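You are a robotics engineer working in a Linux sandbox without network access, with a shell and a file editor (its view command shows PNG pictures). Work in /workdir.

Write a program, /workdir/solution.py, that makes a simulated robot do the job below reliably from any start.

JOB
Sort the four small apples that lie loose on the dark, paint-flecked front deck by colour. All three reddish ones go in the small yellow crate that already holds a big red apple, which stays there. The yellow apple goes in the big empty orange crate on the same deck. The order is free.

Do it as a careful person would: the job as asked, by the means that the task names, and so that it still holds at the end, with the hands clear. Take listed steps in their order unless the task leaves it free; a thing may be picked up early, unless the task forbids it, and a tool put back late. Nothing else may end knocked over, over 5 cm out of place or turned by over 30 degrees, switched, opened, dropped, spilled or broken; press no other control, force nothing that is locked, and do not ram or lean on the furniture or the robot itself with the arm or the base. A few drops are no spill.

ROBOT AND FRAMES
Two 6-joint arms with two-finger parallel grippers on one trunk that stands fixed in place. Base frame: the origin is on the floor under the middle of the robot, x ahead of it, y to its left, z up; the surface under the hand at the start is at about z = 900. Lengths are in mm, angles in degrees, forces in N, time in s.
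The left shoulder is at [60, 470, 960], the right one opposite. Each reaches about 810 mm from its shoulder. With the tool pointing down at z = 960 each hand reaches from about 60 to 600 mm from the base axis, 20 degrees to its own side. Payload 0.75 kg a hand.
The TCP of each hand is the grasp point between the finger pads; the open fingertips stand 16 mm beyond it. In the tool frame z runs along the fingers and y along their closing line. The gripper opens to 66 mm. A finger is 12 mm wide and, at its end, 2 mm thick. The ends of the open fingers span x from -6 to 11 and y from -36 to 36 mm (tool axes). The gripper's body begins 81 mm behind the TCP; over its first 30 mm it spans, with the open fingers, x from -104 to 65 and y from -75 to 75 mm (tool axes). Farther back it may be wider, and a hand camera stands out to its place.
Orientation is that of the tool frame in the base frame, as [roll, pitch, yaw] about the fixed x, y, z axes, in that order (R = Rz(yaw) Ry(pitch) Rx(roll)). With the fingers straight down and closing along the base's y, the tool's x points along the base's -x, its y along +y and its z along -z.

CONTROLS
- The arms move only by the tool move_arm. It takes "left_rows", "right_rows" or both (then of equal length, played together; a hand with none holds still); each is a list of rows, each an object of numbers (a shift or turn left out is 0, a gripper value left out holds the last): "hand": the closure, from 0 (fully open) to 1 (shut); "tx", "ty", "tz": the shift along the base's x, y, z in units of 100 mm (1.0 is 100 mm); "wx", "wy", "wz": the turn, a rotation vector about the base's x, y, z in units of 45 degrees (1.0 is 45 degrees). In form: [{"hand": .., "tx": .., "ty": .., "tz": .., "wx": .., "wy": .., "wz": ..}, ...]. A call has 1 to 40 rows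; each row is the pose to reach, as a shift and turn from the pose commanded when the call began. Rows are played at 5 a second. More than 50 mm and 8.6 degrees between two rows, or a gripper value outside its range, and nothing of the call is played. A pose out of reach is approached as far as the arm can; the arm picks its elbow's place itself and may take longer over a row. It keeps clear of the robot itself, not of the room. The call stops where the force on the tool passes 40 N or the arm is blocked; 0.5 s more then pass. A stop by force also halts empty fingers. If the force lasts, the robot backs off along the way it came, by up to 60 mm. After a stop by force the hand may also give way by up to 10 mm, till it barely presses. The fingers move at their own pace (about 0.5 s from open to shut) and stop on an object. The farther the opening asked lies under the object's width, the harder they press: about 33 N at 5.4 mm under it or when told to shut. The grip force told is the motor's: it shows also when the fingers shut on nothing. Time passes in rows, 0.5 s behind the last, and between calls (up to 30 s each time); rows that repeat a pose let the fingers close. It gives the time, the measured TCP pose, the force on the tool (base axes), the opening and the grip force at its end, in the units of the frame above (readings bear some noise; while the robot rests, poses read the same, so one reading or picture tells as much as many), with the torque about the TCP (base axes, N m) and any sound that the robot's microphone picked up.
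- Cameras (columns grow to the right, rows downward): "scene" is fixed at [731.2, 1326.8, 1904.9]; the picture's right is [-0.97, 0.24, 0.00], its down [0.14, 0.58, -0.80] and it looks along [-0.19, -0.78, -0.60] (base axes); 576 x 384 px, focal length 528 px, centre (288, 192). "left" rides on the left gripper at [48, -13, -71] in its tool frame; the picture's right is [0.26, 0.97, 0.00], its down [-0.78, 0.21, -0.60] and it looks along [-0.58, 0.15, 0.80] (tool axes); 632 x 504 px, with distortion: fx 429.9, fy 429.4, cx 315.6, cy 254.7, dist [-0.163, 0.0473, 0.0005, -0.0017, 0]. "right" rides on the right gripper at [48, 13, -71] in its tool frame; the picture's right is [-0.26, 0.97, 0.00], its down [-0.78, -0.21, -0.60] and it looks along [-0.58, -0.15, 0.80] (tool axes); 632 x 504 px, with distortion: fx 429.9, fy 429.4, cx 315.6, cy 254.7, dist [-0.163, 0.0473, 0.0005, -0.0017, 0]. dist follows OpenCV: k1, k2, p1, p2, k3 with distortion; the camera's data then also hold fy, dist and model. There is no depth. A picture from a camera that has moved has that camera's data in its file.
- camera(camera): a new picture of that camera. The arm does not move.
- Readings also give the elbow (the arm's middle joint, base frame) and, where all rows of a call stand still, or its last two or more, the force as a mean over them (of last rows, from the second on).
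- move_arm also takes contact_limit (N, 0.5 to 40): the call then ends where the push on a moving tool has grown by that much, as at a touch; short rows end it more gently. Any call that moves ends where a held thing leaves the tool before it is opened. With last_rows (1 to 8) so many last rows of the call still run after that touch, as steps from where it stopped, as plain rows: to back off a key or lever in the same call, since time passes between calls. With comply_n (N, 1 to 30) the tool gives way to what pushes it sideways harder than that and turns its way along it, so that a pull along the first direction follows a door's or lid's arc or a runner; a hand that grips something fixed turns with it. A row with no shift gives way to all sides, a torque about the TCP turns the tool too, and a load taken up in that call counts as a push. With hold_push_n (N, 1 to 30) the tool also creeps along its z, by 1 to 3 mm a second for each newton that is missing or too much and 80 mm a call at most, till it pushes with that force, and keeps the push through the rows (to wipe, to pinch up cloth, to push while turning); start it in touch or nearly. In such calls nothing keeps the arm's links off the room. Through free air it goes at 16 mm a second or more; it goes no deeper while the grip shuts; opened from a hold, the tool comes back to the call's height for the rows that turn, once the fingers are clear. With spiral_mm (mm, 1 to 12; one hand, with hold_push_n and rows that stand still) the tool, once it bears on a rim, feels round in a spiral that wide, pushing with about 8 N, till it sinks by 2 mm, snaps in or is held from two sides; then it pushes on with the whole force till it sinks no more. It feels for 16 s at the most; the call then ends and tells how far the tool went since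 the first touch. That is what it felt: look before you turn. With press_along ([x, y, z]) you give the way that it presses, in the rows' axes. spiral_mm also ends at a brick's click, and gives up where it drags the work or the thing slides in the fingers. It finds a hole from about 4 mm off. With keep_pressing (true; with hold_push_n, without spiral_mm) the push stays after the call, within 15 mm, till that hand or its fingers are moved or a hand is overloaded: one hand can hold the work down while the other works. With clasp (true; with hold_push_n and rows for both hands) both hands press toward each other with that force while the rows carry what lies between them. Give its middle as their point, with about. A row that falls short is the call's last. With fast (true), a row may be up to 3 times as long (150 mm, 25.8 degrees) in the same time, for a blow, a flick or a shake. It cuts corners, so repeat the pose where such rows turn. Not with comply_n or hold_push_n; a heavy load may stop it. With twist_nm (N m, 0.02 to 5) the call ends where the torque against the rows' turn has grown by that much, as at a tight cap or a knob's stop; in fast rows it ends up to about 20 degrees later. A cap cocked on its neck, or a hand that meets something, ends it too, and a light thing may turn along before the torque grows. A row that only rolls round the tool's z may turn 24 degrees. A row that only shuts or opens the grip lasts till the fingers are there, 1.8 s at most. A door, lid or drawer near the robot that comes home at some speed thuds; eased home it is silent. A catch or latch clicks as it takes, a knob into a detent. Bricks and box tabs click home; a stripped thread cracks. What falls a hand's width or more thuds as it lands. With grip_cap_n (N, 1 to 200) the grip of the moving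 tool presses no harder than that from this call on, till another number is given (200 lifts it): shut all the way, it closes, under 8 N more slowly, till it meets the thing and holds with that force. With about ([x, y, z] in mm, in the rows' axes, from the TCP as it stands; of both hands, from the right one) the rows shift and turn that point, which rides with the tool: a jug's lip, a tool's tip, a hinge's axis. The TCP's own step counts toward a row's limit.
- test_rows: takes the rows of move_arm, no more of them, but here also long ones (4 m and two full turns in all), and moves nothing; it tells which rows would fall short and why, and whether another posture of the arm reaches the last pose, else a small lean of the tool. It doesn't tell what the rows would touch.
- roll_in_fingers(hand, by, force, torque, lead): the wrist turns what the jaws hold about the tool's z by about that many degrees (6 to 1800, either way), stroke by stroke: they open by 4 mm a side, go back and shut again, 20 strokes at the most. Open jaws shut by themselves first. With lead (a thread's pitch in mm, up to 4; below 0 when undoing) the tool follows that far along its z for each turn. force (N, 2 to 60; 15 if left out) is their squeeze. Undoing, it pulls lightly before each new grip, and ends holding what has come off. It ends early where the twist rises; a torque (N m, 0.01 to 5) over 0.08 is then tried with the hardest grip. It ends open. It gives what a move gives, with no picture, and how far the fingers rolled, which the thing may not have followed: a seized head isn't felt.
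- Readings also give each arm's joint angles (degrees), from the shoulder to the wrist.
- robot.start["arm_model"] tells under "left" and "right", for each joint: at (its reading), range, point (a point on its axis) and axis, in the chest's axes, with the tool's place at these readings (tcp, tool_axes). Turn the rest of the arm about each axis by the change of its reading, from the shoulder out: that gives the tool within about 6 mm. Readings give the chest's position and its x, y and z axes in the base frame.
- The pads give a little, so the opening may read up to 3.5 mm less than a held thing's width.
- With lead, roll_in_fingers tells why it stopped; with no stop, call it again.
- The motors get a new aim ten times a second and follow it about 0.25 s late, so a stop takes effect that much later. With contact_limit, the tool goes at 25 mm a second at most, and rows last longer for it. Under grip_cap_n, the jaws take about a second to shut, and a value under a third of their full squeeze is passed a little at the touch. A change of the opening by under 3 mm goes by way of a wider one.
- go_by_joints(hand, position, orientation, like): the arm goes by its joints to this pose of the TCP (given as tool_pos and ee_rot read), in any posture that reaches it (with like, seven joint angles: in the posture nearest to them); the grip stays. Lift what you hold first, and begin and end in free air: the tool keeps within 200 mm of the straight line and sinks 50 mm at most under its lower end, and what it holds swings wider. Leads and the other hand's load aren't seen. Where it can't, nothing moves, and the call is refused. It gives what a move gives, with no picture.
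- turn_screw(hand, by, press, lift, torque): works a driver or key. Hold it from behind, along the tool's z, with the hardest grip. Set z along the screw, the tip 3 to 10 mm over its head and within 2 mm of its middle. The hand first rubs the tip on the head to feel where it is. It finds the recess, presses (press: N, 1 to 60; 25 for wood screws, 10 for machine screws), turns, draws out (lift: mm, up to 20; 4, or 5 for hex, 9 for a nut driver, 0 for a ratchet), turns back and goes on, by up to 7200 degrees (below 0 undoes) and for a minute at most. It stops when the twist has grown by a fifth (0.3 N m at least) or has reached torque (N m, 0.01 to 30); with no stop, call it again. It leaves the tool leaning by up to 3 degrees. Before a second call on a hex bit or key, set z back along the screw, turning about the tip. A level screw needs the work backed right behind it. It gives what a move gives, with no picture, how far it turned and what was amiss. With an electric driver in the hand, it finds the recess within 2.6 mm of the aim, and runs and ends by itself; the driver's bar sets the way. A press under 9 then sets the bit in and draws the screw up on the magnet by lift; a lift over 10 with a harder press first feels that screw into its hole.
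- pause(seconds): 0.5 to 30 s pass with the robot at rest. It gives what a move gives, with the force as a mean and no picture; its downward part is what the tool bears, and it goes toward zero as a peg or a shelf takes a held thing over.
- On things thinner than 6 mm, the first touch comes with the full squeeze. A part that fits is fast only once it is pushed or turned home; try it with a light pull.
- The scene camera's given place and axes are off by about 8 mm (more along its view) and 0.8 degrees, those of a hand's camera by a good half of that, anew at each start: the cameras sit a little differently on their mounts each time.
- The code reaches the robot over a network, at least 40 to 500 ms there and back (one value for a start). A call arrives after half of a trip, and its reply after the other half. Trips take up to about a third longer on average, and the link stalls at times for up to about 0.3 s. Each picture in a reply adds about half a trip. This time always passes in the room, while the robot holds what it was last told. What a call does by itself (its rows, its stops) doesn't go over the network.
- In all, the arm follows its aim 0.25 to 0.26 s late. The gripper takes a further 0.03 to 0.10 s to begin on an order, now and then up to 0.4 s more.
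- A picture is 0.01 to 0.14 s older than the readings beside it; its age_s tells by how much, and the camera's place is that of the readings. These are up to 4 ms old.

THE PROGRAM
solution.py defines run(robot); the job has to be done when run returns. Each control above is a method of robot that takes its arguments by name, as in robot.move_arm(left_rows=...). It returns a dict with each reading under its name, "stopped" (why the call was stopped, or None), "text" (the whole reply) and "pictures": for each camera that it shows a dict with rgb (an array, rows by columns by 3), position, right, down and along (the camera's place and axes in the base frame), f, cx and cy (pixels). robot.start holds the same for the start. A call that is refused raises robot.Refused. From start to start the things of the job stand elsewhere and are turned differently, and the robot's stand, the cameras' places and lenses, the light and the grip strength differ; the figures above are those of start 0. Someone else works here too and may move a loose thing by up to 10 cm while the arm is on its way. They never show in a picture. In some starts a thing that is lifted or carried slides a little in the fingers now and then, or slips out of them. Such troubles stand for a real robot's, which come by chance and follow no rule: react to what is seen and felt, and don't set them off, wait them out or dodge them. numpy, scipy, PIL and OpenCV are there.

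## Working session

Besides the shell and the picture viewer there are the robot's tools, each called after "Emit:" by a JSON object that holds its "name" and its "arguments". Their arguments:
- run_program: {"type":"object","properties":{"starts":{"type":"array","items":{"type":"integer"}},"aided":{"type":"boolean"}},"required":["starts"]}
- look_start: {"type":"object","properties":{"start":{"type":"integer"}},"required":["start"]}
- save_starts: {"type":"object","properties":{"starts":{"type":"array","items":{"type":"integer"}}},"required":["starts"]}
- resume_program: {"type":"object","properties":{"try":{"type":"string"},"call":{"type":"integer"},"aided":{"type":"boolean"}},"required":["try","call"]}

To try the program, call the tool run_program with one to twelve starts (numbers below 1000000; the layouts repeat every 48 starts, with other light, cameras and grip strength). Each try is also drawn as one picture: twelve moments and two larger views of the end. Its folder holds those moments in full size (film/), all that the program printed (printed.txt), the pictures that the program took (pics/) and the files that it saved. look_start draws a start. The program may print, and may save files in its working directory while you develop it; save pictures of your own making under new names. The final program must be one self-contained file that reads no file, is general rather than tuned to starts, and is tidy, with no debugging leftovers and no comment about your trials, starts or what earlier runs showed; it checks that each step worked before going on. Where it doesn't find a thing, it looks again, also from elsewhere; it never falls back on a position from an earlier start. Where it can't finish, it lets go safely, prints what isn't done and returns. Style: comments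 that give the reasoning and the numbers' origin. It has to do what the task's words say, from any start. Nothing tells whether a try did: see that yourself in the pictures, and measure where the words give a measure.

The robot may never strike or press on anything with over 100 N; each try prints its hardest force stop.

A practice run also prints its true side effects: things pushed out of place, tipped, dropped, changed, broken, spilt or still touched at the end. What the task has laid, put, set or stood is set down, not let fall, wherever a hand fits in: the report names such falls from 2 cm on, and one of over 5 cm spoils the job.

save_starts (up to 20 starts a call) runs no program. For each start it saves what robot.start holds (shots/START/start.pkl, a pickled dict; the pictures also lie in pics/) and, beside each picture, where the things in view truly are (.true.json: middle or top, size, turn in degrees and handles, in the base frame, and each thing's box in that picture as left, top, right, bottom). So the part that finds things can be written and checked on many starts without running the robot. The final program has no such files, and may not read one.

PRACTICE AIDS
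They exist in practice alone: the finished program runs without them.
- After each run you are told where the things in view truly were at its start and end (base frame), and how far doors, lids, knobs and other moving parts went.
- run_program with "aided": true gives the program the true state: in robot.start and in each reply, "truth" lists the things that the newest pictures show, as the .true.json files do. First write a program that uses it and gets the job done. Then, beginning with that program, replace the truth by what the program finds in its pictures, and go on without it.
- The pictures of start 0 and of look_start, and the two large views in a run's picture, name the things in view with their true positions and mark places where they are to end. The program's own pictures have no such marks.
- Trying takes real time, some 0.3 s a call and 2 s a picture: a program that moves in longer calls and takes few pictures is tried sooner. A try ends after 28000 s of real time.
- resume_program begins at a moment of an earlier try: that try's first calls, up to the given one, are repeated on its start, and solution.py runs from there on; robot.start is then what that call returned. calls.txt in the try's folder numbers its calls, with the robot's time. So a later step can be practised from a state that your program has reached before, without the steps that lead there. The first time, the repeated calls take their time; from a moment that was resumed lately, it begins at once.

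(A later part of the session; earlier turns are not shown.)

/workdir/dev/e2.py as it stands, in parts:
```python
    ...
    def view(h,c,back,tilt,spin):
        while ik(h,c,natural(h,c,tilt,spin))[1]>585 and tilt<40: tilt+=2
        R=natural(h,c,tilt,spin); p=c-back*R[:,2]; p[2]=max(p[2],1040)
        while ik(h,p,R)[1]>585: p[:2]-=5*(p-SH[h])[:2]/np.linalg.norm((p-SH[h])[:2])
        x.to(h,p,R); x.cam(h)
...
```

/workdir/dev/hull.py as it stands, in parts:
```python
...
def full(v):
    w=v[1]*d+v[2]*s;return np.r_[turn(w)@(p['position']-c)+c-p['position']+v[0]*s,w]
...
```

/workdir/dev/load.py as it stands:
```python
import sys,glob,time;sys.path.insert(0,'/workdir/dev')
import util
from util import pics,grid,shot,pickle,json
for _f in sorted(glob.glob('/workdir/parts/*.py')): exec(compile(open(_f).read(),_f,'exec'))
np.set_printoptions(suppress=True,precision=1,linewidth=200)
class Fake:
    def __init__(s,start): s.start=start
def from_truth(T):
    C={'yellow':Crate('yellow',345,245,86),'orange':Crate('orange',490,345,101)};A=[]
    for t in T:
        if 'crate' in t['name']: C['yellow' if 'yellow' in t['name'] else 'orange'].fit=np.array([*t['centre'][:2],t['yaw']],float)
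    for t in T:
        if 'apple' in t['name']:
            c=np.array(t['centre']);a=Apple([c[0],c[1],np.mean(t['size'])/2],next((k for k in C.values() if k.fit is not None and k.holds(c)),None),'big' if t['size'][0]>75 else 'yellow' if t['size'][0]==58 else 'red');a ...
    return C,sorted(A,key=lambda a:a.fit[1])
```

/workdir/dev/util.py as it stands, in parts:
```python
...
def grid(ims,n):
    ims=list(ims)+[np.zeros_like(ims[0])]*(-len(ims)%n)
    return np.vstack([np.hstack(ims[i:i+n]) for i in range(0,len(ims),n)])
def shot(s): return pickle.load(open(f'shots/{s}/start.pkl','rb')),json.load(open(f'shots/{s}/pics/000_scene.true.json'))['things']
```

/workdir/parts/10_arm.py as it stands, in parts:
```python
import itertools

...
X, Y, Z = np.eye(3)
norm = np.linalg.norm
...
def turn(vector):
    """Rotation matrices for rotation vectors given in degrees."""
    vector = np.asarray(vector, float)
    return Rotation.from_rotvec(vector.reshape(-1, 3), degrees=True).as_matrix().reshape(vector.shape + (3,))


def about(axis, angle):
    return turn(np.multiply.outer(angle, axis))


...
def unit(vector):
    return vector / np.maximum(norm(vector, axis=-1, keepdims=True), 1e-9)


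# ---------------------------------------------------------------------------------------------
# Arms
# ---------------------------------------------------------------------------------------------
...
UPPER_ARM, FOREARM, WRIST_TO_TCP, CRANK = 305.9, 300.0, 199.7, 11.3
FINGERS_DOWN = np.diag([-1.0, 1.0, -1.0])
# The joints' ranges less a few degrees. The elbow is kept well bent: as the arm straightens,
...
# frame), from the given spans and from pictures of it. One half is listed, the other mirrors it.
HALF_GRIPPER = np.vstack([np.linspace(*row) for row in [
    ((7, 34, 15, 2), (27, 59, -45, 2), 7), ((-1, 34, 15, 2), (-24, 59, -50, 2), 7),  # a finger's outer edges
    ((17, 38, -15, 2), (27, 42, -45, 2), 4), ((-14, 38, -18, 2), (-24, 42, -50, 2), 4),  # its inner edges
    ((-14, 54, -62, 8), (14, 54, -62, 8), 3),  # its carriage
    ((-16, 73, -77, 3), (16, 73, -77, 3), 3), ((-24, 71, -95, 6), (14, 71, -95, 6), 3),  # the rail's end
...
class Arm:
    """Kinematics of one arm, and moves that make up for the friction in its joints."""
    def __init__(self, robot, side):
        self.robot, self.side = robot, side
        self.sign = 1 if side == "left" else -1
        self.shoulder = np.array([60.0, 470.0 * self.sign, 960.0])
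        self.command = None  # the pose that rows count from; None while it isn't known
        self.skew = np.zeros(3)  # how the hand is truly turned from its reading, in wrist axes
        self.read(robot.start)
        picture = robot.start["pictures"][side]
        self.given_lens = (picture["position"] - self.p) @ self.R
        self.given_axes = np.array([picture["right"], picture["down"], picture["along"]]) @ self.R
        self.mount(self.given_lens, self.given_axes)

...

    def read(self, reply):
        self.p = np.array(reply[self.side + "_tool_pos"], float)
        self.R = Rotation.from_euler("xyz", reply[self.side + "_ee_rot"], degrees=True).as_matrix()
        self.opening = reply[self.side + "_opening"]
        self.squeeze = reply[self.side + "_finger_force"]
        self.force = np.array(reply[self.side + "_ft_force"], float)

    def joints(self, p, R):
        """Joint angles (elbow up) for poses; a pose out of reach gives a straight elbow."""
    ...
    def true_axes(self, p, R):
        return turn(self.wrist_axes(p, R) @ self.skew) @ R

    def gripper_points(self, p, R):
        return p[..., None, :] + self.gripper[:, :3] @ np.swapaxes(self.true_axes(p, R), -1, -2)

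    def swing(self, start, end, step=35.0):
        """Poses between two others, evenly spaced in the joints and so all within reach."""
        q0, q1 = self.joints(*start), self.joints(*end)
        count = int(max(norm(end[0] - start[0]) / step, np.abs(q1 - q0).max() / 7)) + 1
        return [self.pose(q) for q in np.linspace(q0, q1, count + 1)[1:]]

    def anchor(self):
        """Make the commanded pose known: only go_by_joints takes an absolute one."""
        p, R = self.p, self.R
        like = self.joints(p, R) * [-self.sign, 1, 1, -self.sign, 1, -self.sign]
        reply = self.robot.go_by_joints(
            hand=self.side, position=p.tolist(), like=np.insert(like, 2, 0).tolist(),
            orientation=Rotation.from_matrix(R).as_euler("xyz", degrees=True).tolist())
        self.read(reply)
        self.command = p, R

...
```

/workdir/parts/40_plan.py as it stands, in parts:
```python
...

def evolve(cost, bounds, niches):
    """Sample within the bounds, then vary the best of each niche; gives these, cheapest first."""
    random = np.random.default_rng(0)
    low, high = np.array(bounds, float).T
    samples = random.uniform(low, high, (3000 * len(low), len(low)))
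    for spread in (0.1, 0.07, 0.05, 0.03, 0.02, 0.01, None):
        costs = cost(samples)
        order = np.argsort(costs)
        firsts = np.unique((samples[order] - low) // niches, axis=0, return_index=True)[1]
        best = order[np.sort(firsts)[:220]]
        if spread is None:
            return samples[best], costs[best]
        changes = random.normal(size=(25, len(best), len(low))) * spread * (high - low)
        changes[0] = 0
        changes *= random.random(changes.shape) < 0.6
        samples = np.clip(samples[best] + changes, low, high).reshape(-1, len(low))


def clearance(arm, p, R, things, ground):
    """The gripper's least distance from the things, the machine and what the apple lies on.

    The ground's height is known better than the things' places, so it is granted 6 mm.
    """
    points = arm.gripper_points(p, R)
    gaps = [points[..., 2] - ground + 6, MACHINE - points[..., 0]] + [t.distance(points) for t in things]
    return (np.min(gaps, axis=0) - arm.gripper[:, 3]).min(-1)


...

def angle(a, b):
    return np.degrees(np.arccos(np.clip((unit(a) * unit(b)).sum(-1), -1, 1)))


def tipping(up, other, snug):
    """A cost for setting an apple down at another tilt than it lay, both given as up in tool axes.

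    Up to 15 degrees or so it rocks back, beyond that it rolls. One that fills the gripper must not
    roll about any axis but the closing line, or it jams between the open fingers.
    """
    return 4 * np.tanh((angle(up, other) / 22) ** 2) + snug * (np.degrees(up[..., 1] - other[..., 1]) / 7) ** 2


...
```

```bash
cd /workdir && python - <<'E'
s=open('/workdir/parts/10_arm.py').read()
p=open('/workdir/parts/40_plan.py').read()
a=p.index('def evolve');b=p.index('def clearance');ev=p[a:b];p=p[:a]+p[b:]
a=p.index('def angle');b=p.index('def tipping');an=p[a:b];p=p[:a]+p[b:]
s=s.replace('''# ---------------------------------------------------------------------------------------------
# Arms''',an+ev+'''# ---------------------------------------------------------------------------------------------
# Arms''')
s=s.replace('''        self.read(robot.start)
        picture''','''        self.offset = np.zeros(3)  # how far the TCP truly lies from its reading
        self.read(robot.start)
        picture''')
s=s.replace('''reply[self.side + "_tool_pos"], float)''','''reply[self.side + "_tool_pos"], float) + self.offset''')
s=s.replace('position=p.tolist()','position=(p - self.offset).tolist()')
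s=s.replace('''    def read(self, reply):''','''    def correct(self, shift, skew):
        """Take in a calibration. From here on, positions are true ones; attitudes stay as read."""
        self.offset, self.shoulder, self.p = self.offset + shift, self.shoulder + shift, self.p + shift
        self.skew = self.skew + skew
        if self.command is not None:
            self.command = self.command[0] + shift, self.command[1]

    def read(self, reply):''')
s=s.replace('''    def swing(self''','''    def fingers(self):
        """Points along each finger's edges, in the tool frame and at the present opening."""
        return [(FINGER[:, :3] - (OPEN - self.opening) / 2 * Y) * [1, side, 1] for side in (-1, 1)]

    def limbs(self):
        """The arm as a few convex parts, each given by points and a thickness round them."""
        q = self.joints(self.p, self.R)
        elbow = self.shoulder + UPPER_ARM * (about(Z, q[0]) @ about(Y, q[1] + CRANK))[:, 2]
        wrist = self.p - WRIST_TO_TCP * self.R[:, 2]
        axes = self.true_axes(self.p, self.R)
        body = self.gripper_points(self.p, self.R)[self.gripper[:, 2] < -55]
        return ([(self.p + finger @ axes.T, 8) for finger in self.fingers()] + [(body, 16)]
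                + [(np.array(ends), 42) for ends in itertools.pairwise([self.shoulder, elbow, wrist, body.mean(0)])])

    def swing(self''')
a=s.index('HALF_GRIPPER = ');b=s.index('    ((-14, 54, -62')
s=s[:a]+'''FINGER = np.vstack([np.linspace(*row) for row in [
    ((7, 34, 15, 2), (27, 59, -45, 2), 7), ((-1, 34, 15, 2), (-24, 59, -50, 2), 7),  # its outer edges
    ((17, 38, -15, 2), (27, 42, -45, 2), 4), ((-14, 38, -18, 2), (-24, 42, -50, 2), 4)]])  # its inner edges
HALF_GRIPPER = np.vstack([FINGER] + [np.linspace(*row) for row in [
'''+s[b:].replace('# its carriage',"# the finger's carriage")
s=s.replace('FINGERS_DOWN = ','OPEN = 66.0\nFINGERS_DOWN = ',1)
open('/workdir/parts/10_arm.py','w').write(s);open('/workdir/parts/40_plan.py','w').write(p)
E
cat > parts/20_things.py <<'E'


# ---------------------------------------------------------------------------------------------
# Things
#
# Each thing has three numbers, its fit, that pictures must tell. outline() gives points of its
# outline as a camera sees it, with the directions out of it there, in the thing's own axes;
# place() takes such points to the base frame. Both also work on many fits at once.
# ---------------------------------------------------------------------------------------------

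DECK = 900.0
# Measured on the crates: both have upright walls and floors this thick and corners this round,
# and the foot is this much narrower than the rim on each side.
WALL, FLOOR, CORNER, FOOT_INSET = 17.0, 7.0, 22.0, 3.3
FLAT = 0.96  # an apple's height over its width
SNUG = 31.7  # from this radius on, an apple goes between the open fingers only where it is narrowest


def corner_distance(x, y):
    """Signed distance from the quarter plane where both x and y are negative."""
    return np.hypot(np.maximum(x, 0), np.maximum(y, 0)) + np.minimum(np.maximum(x, y), 0)


class Crate:
    """An open crate standing on the deck. Its fit is x, y and the bearing of its long side."""

    def __init__(self, colour, tint, length, width, height):
        self.colour, self.tint = colour, tint
        self.half, self.rim = np.array([length, width]) / 2, DECK + height
        self.fit = None

    def place(self, fit, local):
        return local @ about(Z, -fit[..., 2]) + fit[..., None, :] * [1, 1, 0]

    def outline(self, fit, eye, count=48):
        """A side that faces the camera shows its foot against the background, any other its rim."""
        out = np.repeat([X, Y, -X, -Y], count // 4, axis=0)
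        along = np.cross(Z, out) * np.tile(np.linspace(-1, 1, count // 4), 4)[:, None]
        local = out * np.r_[self.half, 0] + along * np.r_[self.half - CORNER, 0]
        facing = ((eye - self.place(fit, local)) * (out @ about(Z, -fit[..., 2]))).sum(-1, keepdims=True) > 0
        return local + np.where(facing, (DECK + 3.5) * Z - FOOT_INSET * out, self.rim * Z), out

    def likeness(self, view):
        return view.tinted(self.tint)

    def outside(self, points):
        """How far points lie outside the outer wall, seen from above; below zero within it."""
        local = (points[..., :2] - self.fit[:2]) @ about(Z, self.fit[2])[:2, :2]
        return corner_distance(*np.moveaxis(np.abs(local) - self.half + CORNER, -1, 0)) - CORNER

    def distance(self, points):
        return corner_distance(np.abs(self.outside(points) + WALL / 2) - WALL / 2, points[..., 2] - self.rim)

    def hides(self, points, eye):
        """Whether a wall stands between the points and the eye."""
        to_rim = (eye - points) * (self.rim - points[..., 2:]) / (eye[2] - points[..., 2:])
        way = [self.outside(points + share * to_rim) for share in (0, 0.5, 1)]
        return (np.min(way, axis=0) < 3) & (np.max(way, axis=0) > -WALL - 3)

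    def floor(self):
        """Where an apple's middle may go: bounds in the crate's axes, and the points that they mean."""
        x, y = self.half - WALL - 30
        return [(-x, x), (-y, y)], lambda v: self.place(self.fit, np.c_[v, np.full(len(v), DECK + FLOOR)])


class Apple:
    """A ball lying on the deck or in a crate. Its fit is x, y and the radius."""

    def __init__(self, fit, crate, colour=None):
        self.fit, self.crate, self.colour = np.array(fit, float), crate, colour
        self.ground = DECK + FLOOR if crate else DECK

    @property
    def centre(self):
        return self.place(self.fit, np.zeros((1, 3)))[0]

    @property
    def radius(self):
        return self.fit[2]

    def place(self, fit, local):
        """Its own axes are scaled to the radius."""
        fit = fit[..., None, :]
        return local * fit[..., 2:] + fit * [1, 1, FLAT] + self.ground * Z

    def outline(self, fit, eye, count=48):
        centre = self.place(fit, np.zeros((1, 3)))
        radius = norm(self.place(fit, X[None]) - centre, axis=-1, keepdims=True)
        toward, sine = unit(eye - centre), radius / norm(eye - centre, axis=-1, keepdims=True)
        first = unit(np.cross(toward, X))
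        round_it = np.linspace(0, 2 * np.pi, count, endpoint=False)[:, None]
        local = (sine * toward + np.sqrt(np.abs(1 - sine ** 2))
                 * (first * np.cos(round_it) + np.cross(toward, first) * np.sin(round_it)))
        return local, local / radius

    def likeness(self, view):
        return view.fruit

    def distance(self, points):
        return norm(points - self.centre, axis=-1) - self.radius
E
cat > parts/30_see.py <<'E'


# ---------------------------------------------------------------------------------------------
# Seeing
# ---------------------------------------------------------------------------------------------

# The part of the deck that is searched, in x and in y: all that the hands reach, with a margin.
FIELD = [(230, 900), (-620, 760)]


class View:
    """A picture with the place (eye) and axes of its camera."""

    def __init__(self, picture, eye=None, axes=None):
        self.eye = np.array(picture["position"], float) if eye is None else eye
        self.axes = np.array([picture["right"], picture["down"], picture["along"]]) if axes is None else axes
        self.focal = np.array([picture["f"], picture.get("fy", picture["f"])])
        self.middle = np.array([picture["cx"], picture["cy"]])
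        self.distortion = picture.get("dist", np.zeros(5))[:4]
        self.rgb = cv2.GaussianBlur(picture["rgb"].astype(np.float32), (0, 0), 0.8)
        red, green, blue = np.moveaxis(self.rgb, -1, 0)
        # Apples and crates are warm; the deck with its rust, the grass and the machines are not.
        self.warm = (red - blue > 42) & (blue < 0.66 * red) & (green < 1.03 * red)
        # Glare adds green and blue to a crate's colour at about 0.7 to 1, so this stays the same
        # from its shady side to its sunny one.
        self.tint = (green - 0.7 * blue) / (red + 1)
        self.fruit = self.warm
        self.free = np.zeros_like(self.warm)  # where the robot isn't in the way
        self.free[2:-2, 2:-2] = True

    def tinted(self, tint):
        return self.warm & (np.abs(self.tint - tint) < 0.04 + 0.1 * tint)

    def shifted(self, shift, spin, pivot):
        """The same picture with its camera turned about the pivot, then shifted."""
        other, R = copy.copy(self), turn(spin)
        other.eye, other.axes = pivot + R @ (self.eye - pivot) + shift, self.axes @ R.T
        return other

    def project(self, points):
        x, y, ahead = np.moveaxis((points - self.eye) @ self.axes.T, -1, 0)
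        # What lies beside or behind the camera is put far outside the picture.
        ahead = np.maximum(ahead, 0.4 * np.hypot(x, y) + 1e-6)
        x, y = x / ahead, y / ahead
        k1, k2, p1, p2 = self.distortion
        r2 = x * x + y * y
        gain = 1 + k1 * r2 + k2 * r2 * r2 + 2 * (p1 * y + p2 * x)
        return np.stack([x * gain + p2 * r2, y * gain + p1 * r2], -1) * self.focal + self.middle

    def pixels(self, points):
        """Row and column of points; those out of sight land on the border, which isn't free."""
        column, row = np.moveaxis(np.rint(self.project(points)).astype(int), -1, 0)
        return np.clip(row, 0, self.free.shape[0] - 1), np.clip(column, 0, self.free.shape[1] - 1)

    def cover(self, points, thickness):
        """The pixels of the convex body that the points span."""
        body = points[:, None] + thickness * unit(np.array(list(itertools.product((-1.0, 0, 1), repeat=3))))
        hull = cv2.convexHull(np.rint(self.project(body.reshape(-1, 3))).astype(np.int32))
        return cv2.fillConvexPoly(np.zeros(self.free.shape, np.uint8), hull, 1) > 0

    def hide(self, parts):
        for points, thickness in parts:
            self.free &= ~self.cover(points, thickness)

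    def mark_fruit(self, crates):
        """Fruit is what is warm and isn't the tint of a crate that is in that part of the picture."""
        self.fruit = self.warm.copy()
        for crate in crates:
            ring = crate.place(crate.fit, crate.outline(crate.fit, self.eye)[0]) * [1, 1, 0]
            self.fruit &= ~(self.tinted(crate.tint) & self.cover(np.vstack([ring + DECK * Z, ring + crate.rim * Z]), 4))

    def sees(self, points, crates=()):
        seen = self.free[self.pixels(points)]
        for crate in crates:
            seen &= ~crate.hides(points, self.eye)
        return seen


def crate_score(view, crate, fits, warp=lambda points: points):
    """For each fit, the share of the outline with the crate's colour within and none without."""
    vote = (2.0 * crate.likeness(view) - 1) * view.free
    local, out = crate.outline(fits, view.eye, 32)
    # Wide margins draw a search toward the crate, narrow ones settle it.
    return np.mean([(vote[view.pixels(warp(crate.place(fits, local - margin * out)))]
                     - np.maximum(vote[view.pixels(warp(crate.place(fits, local + margin * out)))], 0)).mean(-1)
                    for margin in (6, 16, 40)], axis=0)


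def edges(view, thing, reach, crates=()):
    """Follow the picture across the thing's outline, reach mm to either side, to its true edge.

    Gives the outline's points that have an edge, the edges' pixels and the normals there.
    """
    local, out = thing.outline(thing.fit, view.eye)
    scale = view.focal[0] / norm(thing.place(thing.fit, local) - view.eye, axis=-1).mean()
    # Steps of half a pixel, and 3 pixels more at each end to see what lies on either side of an edge.
    half = int(2 * max(reach * scale, 2)) + 6
    across = thing.place(thing.fit, local + out * np.arange(-half, half + 1)[:, None, None] / (2 * scale))
    uv = view.project(across).astype(np.float32)
    colours = cv2.remap(view.rgb, uv[..., 0], uv[..., 1], cv2.INTER_LINEAR)
    red, green, blue = np.moveaxis(gaussian_filter1d(colours, 1.5, axis=0, order=1), -1, 0)
    like, warm, seen = thing.likeness(view)[view.pixels(across)], view.warm[view.pixels(across)], view.sees(across, crates)
    # Against the deck the warmth falls, whatever its white flecks do; against warm things any colour may change.
    strength = np.where(warm[12:], norm([red, green, blue], axis=0)[6:-6], (blue - red)[6:-6])
    strength = strength * (like[:-12] & ~like[12:] & seen[:-12] & seen[12:])
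    found = strength.max(0) > 1.5
    edge = uv[6:-6][strength.argmax(0), np.arange(len(local))]
    sight = thing.place(thing.fit, local) - view.eye
    outward = thing.place(thing.fit, local + out) - thing.place(thing.fit, local)
    tangent = np.cross(outward, Z if isinstance(thing, Crate) else unit(sight))
    normal = unit(view.project(view.eye + sight + tangent) - view.project(view.eye + sight))[:, ::-1] * [1, -1]
    # An edge is good to 0.6 pixels, and the things' shapes to 0.8 mm.
    return local[found], edge[found], normal[found] / np.hypot(0.6, 0.8 * scale)


def misfit(view, thing, fit, found):
    local, edge, normal = found
    return ((view.project(thing.place(fit, local)) - edge) * normal).sum(-1)


def settle(views, thing, reaches, doubt, crates=()):
    """Fit a thing to its edges in the views. Gives the share of its outline that the best view confirms."""
    prior = thing.fit
    for reach in reaches:
        found = [edges(view, thing, reach, crates) for view in views]
        thing.fit = least_squares(
            lambda fit: np.concatenate([(fit - prior) / doubt] + [misfit(v, thing, fit, f) for v, f in zip(views, found)]),
            thing.fit, loss="cauchy", f_scale=reach / 3, ftol=1e-4).x
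    return max((np.abs(misfit(v, thing, thing.fit, f)) < 2).sum() for v, f in zip(views, found)) / 48


def find_crate(views, crate):
    """Search the views for a crate. Gives the best fit and the share of the outline that it has edges for."""
    fits, _ = evolve(lambda fits: -sum(crate_score(view, crate, fits) for view in views),
                     [*FIELD, (0, 200)], [60, 60, 30], keep=25)
    trial = copy.copy(crate)
    trial.fit = fits[0]
    share = settle(views, trial, (15, 8, 4), [30, 30, 15])
    return trial.fit, share


def apple_evidence(view, apple, fits, crates):
    """For each fit: how much of that disc is in sight, how much of this is fruit, how much is
    not even warm, and how much fruit lies round it."""
    local, _ = apple.outline(fits, view.eye, 16)
    disc = apple.place(fits, np.concatenate([local * 0.85, local * 0.6, local[:, ::2] * 0.3], 1))
    halo = apple.place(fits, local * 1.25)
    seen, pixels = view.sees(disc, crates), view.pixels(disc)
    count = np.maximum(seen.sum(-1), 1)
    return (seen.mean(-1), (view.fruit[pixels] & seen).sum(-1) / count, (~view.warm[pixels] & seen).sum(-1) / count,
            (view.fruit & view.free)[view.pixels(halo)].mean(-1))


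def find_apples(view, crates):
    """The apples that a view shows on the deck and in the crates."""
    view.mark_fruit(crates)
    fits = np.stack(np.meshgrid(*[np.arange(*ends, 5.0) for ends in FIELD], [29.0, 33, 39]), -1).reshape(-1, 3)
    probe = Apple(fits[0], None)
    nearly_fruit = cv2.dilate((view.fruit & view.free).astype(np.uint8), np.ones((15, 15))) > 0
    fits = fits[nearly_fruit[view.pixels(probe.place(fits, np.zeros((1, 3)))[:, 0])]]
    for crate in crates:
        fits = fits[np.abs(crate.outside(fits) + WALL / 2) > fits[:, 2] - 8]
    in_sight, fruit, cold, halo = apple_evidence(view, probe, fits, crates)
    scores = np.sqrt(in_sight) * (fruit - 2 * cold) - halo
    apples = []
    while len(scores) and scores.max() > 0.25:
        fit = fits[scores.argmax()]
        scores[norm(fits[:, :2] - fit[:2], axis=1) < 18] = 0
        apple = Apple(fit, next((crate for crate in crates if crate.outside(fit) < 0), None))
        apple.share = settle([view], apple, (10, 5, 3), [15, 15, 5], crates)
        apple.ev = np.ravel(apple_evidence(view, apple, apple.fit[None], crates))
        skin = view.cover(apple.centre[None], 0.85 * apple.radius) & view.fruit & view.free
        if apple.share < 0.3 or not skin.any():
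            continue
        apple.tint = np.percentile(view.tint[skin], 25)
        apple.colour = "yellow" if apple.tint > 0.46 else "big" if apple.radius > 36 else "red"
        apples.append(apple)
        scores[norm(fits[:, :2] - apple.fit[:2], axis=1) < 50] = 0
    return apples
E
sed -i 's/^import itertools/import copy\nimport itertools/; s/def evolve(cost, bounds, niches):/def evolve(cost, bounds, niches, keep=220):/; s/np.sort(firsts)\[:220\]/np.sort(firsts)[:keep]/' parts/10_arm.py
sed -i "s/Crate('yellow',345,245,86)/Crate('yellow',.48,345,245,85.7)/; s/Crate('orange',490,345,101)/Crate('orange',.275,490,345,101.5)/; s/k.holds(c)/k.outside(c)<0/" dev/load.py
cat >> dev/load.py <<'E'
def show(v,things,sc=1):
    im=cv2.resize(np.ascontiguousarray((v.rgb[...,::-1]+np.array([70,0,0])*~v.free[...,None]).clip(0,255).astype('u1')),None,fx=sc,fy=sc)
    for t in things:
        if t.fit is None: continue
        for q in (v.project(t.place(t.fit,t.outline(t.fit,v.eye,96 if isinstance(t,Crate) else 32)[0]))+.5)*sc-.5: cv2.circle(im,tuple(q.round().astype(int)),1,{'red':(0,255,0),'yellow':(255,255,0),'big':(255,255,255)}.get(t.colour,(255,0,255)),-1)
    return im
E
cat > dev/scenetest.py <<'E'
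exec(open('/workdir/dev/load.py').read())
ims=[]
for s in range(20):
    d,T=shot(s);C,A=from_truth(T);v=View(d['pictures']['scene']);t0=time.time();o=[]
    for h in('left','right'):v.hide(Arm(Fake(d),h).limbs())
    for c in C.values():
        f,sh=find_crate([v],c);e=f-c.fit;e[2]=(e[2]+90)%180-90;c.fit=f;o+=[e,'%.2f'%sh]
    t1=time.time();F=find_apples(v,list(C.values()));print(s,*o,'%.1f %.1f'%(t1-t0,time.time()-t1),len(F))
    for a in F:
        b=min(A,key=lambda b:norm(b.fit[:2]-a.fit[:2]))
        if norm(a.fit-b.fit)>35 or a.colour!=b.colour or a.share<.6:print('    ',a.colour,b.t['size'][0],a.fit-b.fit,'share %.2f tint %.2f'%(a.share,a.tint),(a.ev*100).round())
    ims.append(show(v,[*C.values()]+F))
cv2.imwrite('g.png',grid([ims[i] for i in(0,2,4,5,7,9,13,14,19)],3))
E
python dev/scenetest.py
```

```text
0 [  9.9 -12.1   0.2] 1.00 [ 6.2 -9.7  0.7] 0.98 0.7 1.9 12
     yellow 58.0 [10.2 -6.4  1.6] share 0.54 tint 0.54 [ 55. 100.   0.   0.]
     red 66.0 [10.  -5.4  1.5] share 0.54 tint 0.39 [100. 100.   0.  44.]
     yellow 61.0 [-247.1 -349.8    6.5] share 0.42 tint 0.65 [100.  88.  12.  19.]
     yellow 61.0 [ -20.2 -188.7   -2. ] share 0.69 tint 0.65 [100.  85.  15.  19.]
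     red 58.0 [-19.9 644.4 -13.8] share 0.40 tint 0.10 [100. 100.   0.  56.]
     yellow 80.0 [-100.7 -357.7  -12.7] share 0.54 tint 0.61 [100.  98.   2.  38.]
     yellow 61.0 [ -43.6 -305.9   -1.3] share 0.44 tint 0.65 [100.  82.  18.  44.]
     big 80.0 [18.8  6.2  1.2] share 0.50 tint 0.13 [100.  92.   0.  31.]
     yellow 61.0 [  54.7 -381.2   -2.4] share 0.46 tint 0.67 [100.  92.   8.  25.]
1 [ 2.7  4.1 -0.4] 0.88 [ 4.9  0.1 -0.6] 0.94 0.6 1.6 7
     big 80.0 [-0.7  9.8 -0.4] share 0.58 tint 0.12 [100.  98.   0.  25.]
     yellow 58.0 [-117.   719.8    5.6] share 0.38 tint 0.56 [ 57. 100.   0.  25.]
     red 80.0 [-129.9   -4.4  -28.9] share 0.60 tint 0.37 [100. 100.   0.  50.]
2 [  1.  -19.6   0.5] 0.98 [ -4.7 -11.4   0.3] 0.92 0.5 1.6 17
     red 66.0 [ -1.1 -18.4   1.5] share 0.58 tint 0.42 [100. 100.   0.  38.]
     yellow 80.0 [ 205.6 -227.4   -6.9] share 0.48 tint 0.63 [100.  92.   8.  38.]
     yellow 80.0 [ -79.6 -318.4   -6.8] share 0.52 tint 0.62 [100.  98.   2.  56.]
     yellow 80.0 [ 209.6 -260.   -11.7] share 0.58 tint 0.62 [100.  98.   2.  38.]
     yellow 61.0 [   6.8 -212.     1.1] share 0.52 tint 0.65 [100.  85.  15.  31.]
     yellow 80.0 [ 117.8 -103.6  -22.5] share 0.54 tint 0.59 [100. 100.   0.  44.]
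     red 80.0 [ 14.2 -32.5  -3.7] share 0.31 tint 0.12 [100. 100.   0.  75.]
     yellow 61.0 [ 103.8 -359.     5.4] share 0.50 tint 0.63 [100.  90.  10.  31.]
     yellow 61.0 [  28.2 -162.5   -0.9] share 0.46 tint 0.65 [100.  88.  12.  44.]
     big 80.0 [6.6 1.8 5.6] share 0.58 tint 0.13 [100.  92.   0.   6.]
     yellow 80.0 [ -72.7 -281.6    0.9] share 0.50 tint 0.62 [100.  80.  20.  31.]
     yellow 80.0 [ 143.1 -355.     2.3] share 0.46 tint 0.65 [100.  88.  12.  44.]
3 [-3.1 10.5  0.8] 0.75 [-18.6  17.9   1.3] 0.75 0.6 1.2 6
     big 61.0 [-144.9  -97.    11.3] share 0.33 tint 0.41 [25. 90. 10.  0.]
4 [-9.9 -7.3  0.2] 0.77 [-9.6 -7.  -0.7] 0.69 0.5 1.1 6
     big 80.0 [11.5 13.6 -1.4] share 0.48 tint 0.12 [100.  88.   0.  38.]
5 [ -5.1 -10.8  -0.1] 0.77 [  5.7 -23.1  -0.5] 0.46 0.5 0.9 7
     red 80.0 [ 30.2 -23.1 -17.8] share 0.38 tint 0.28 [100. 100.   0.  56.]
     red 80.0 [-20.5 -43.  -21.1] share 0.40 tint 0.13 [100. 100.   0.  88.]
6 [ 5.5  1.1 -0.5] 0.96 [ 6.9 -1.1  0.2] 0.92 0.5 1.7 9
     big 58.0 [240.1 524.6   7.2] share 0.33 tint 0.43 [32. 46. 54.  6.]
     big 80.0 [ 5.8 15.4 -3. ] share 0.58 tint 0.11 [95. 97.  0. 19.]
     yellow 58.0 [ 62.5 599.5   8.6] share 0.31 tint 0.53 [57. 74. 26. 12.]
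     yellow 58.0 [-155.   625.2    4. ] share 0.35 tint 0.49 [42. 71. 29. 19.]
7 [-13.1  -8.4  -0.4] 0.75 [-8.7 -4.   0.5] 0.58 0.6 0.9 7
     yellow 61.0 [ 125.6 -185.7  -14.7] share 0.60 tint 0.57 [100. 100.   0.  38.]
     red 80.0 [-20.  -28.8  -3.7] share 0.35 tint 0.11 [100. 100.   0.  50.]
8 [10.8  6.4 -0.2] 0.98 [12.5  7.7  1.5] 0.85 0.5 1.3 5
     big 80.0 [ 9.3 11.5 -0.1] share 0.58 tint 0.12 [100.  98.   0.  19.]
9 [-3.7 -4.5 -0. ] 0.92 [-1.6 -4.7 -0.3] 0.85 0.6 2.3 21
     yellow 58.0 [-105.7  114.3   20.1] share 0.65 tint 0.65 [100. 100.   0.  25.]
     yellow 58.0 [-78.6 262.8   9.1] share 0.48 tint 0.64 [100. 100.   0.  44.]
     yellow 80.0 [ -36.5 -384.5   -9.4] share 0.44 tint 0.71 [100.  92.   8.  25.]
     yellow 61.0 [  -6.1 -362.    21.8] share 0.44 tint 0.65 [100. 100.   0.  44.]
     yellow 80.0 [ 131.3 -285.2  -20.9] share 0.42 tint 0.63 [ 72. 100.   0.  25.]
     yellow 61.0 [ -27.8 -351.    26.3] share 0.54 tint 0.65 [100. 100.   0.  19.]
     yellow 61.0 [-138.    15.9   12.3] share 0.40 tint 0.65 [100. 100.   0.  56.]
     yellow 61.0 [ -41.1 -364.5   19.9] share 0.52 tint 0.66 [100. 100.   0.  44.]
     yellow 60.0 [-107.9    0.1   24.7] share 0.50 tint 0.65 [100. 100.   0.  50.]
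     yellow 58.0 [-149.4  136.7    7.4] share 0.31 tint 0.65 [100. 100.   0.  62.]
     yellow 61.0 [ -34.  -353.6   26.7] share 0.56 tint 0.65 [100. 100.   0.  19.]
     yellow 66.0 [-94.7 -51.1 -10.8] share 0.48 tint 0.64 [100. 100.   0.  62.]
     yellow 61.0 [ -33.1 -347.8   23.9] share 0.52 tint 0.65 [100. 100.   0.  31.]
     yellow 60.0 [-121.2   30.    52.2] share 0.42 tint 0.65 [100. 100.   0.  38.]
     red 80.0 [-31.1  13.6 -15. ] share 0.44 tint 0.16 [100.  98.   0.  81.]
     yellow 58.0 [-104.9  130.4   12.3] share 0.60 tint 0.65 [100. 100.   0.  44.]
10 [  0.2 -25.8   0.5] 0.98 [ -0.9 -29.9  -0.2] 0.96 0.7 1.4 5
     big 80.0 [ -1.7 -20.4  -0.1] share 0.50 tint 0.11 [100.  95.   0.  31.]
11 [16.4  7.7 -0.6] 0.54 [20.7 12.5 -0.5] 0.56 0.7 0.8 6
     red 80.0 [ -4.8 -22.9 -18.1] share 0.31 tint 0.16 [100.  90.   0.  56.]
12 [ 3.  -9.8 -0.8] 0.98 [ -4.3 -17.4   1.3] 0.56 0.6 1.5 6
     red 58.0 [253.  429.2   5.7] share 0.33 tint 0.36 [32. 62. 31.  6.]
13 [  9.3 -13.9  -0.6] 0.77 [ 11.5 -14.    0.1] 0.77 0.5 1.1 6
     yellow 61.0 [  25.4 -381.    -1.9] share 0.46 tint 0.65 [100.  82.  18.  31.]
14 [ 5.2  6.4 -0.1] 0.90 [ 9.3  4.9 -0.1] 0.58 0.5 0.8 5
15 [3.9 0.2 0.7] 0.62 [-4.  -5.4  1.3] 0.83 0.5 0.9 7
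     red 80.0 [-36.8 -23.  -19.5] share 0.42 tint 0.14 [100.  92.   0.  69.]
     red 61.0 [110.7  -9.7 -10.7] share 0.31 tint 0.39 [100.  22.   0.   6.]
16 [10.5 33.1  0.6] 0.75 [11.7 24.3 -0.6] 0.48 0.5 0.9 7
     yellow 58.0 [16.7 35.6  0.7] share 1.00 tint 0.57 [100. 100.   0.   0.]
     red 61.0 [14.4 34.7  0.8] share 0.90 tint 0.24 [100. 100.   0.   6.]
     big 80.0 [11.5 33.2  1.7] share 0.88 tint 0.13 [100. 100.   0.  19.]
     red 66.0 [15.  39.2 -0.6] share 0.60 tint 0.38 [100. 100.   0.  25.]
     yellow 61.0 [   7.7 -213.4   -4.4] share 0.83 tint 0.66 [100.  78.  22.  19.]
     big 80.0 [22.3 58.6  2.7] share 0.38 tint 0.14 [100.  90.   0.  31.]
17 [-4.6 11.5  1.8] 0.77 [-15.9   5.3   0.9] 0.92 0.5 0.8 5
18 [-25.8   2.6   2.2] 0.79 [-45.3  11.2   1.3] 0.90 0.5 1.7 10
     big 80.0 [-24.5   9.7   0.5] share 0.56 tint 0.11 [92. 97.  0.  0.]
     red 58.0 [-116.5  463.4    1. ] share 0.31 tint 0.46 [25. 90. 10. 19.]
     red 80.0 [-59.7  40.3 -21.5] share 0.40 tint 0.13 [100. 100.   0.  62.]
     red 58.0 [-89.5 564.9   4.6] share 0.31 tint 0.43 [28. 55. 36. 19.]
     yellow 58.0 [289.8 632.6  -6.6] share 0.31 tint 0.58 [100.  80.  20.  19.]
19 [-18.   -5.8  -1. ] 0.69 [-17.5 -13.2  -0.5] 0.54 0.6 0.7 5
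```

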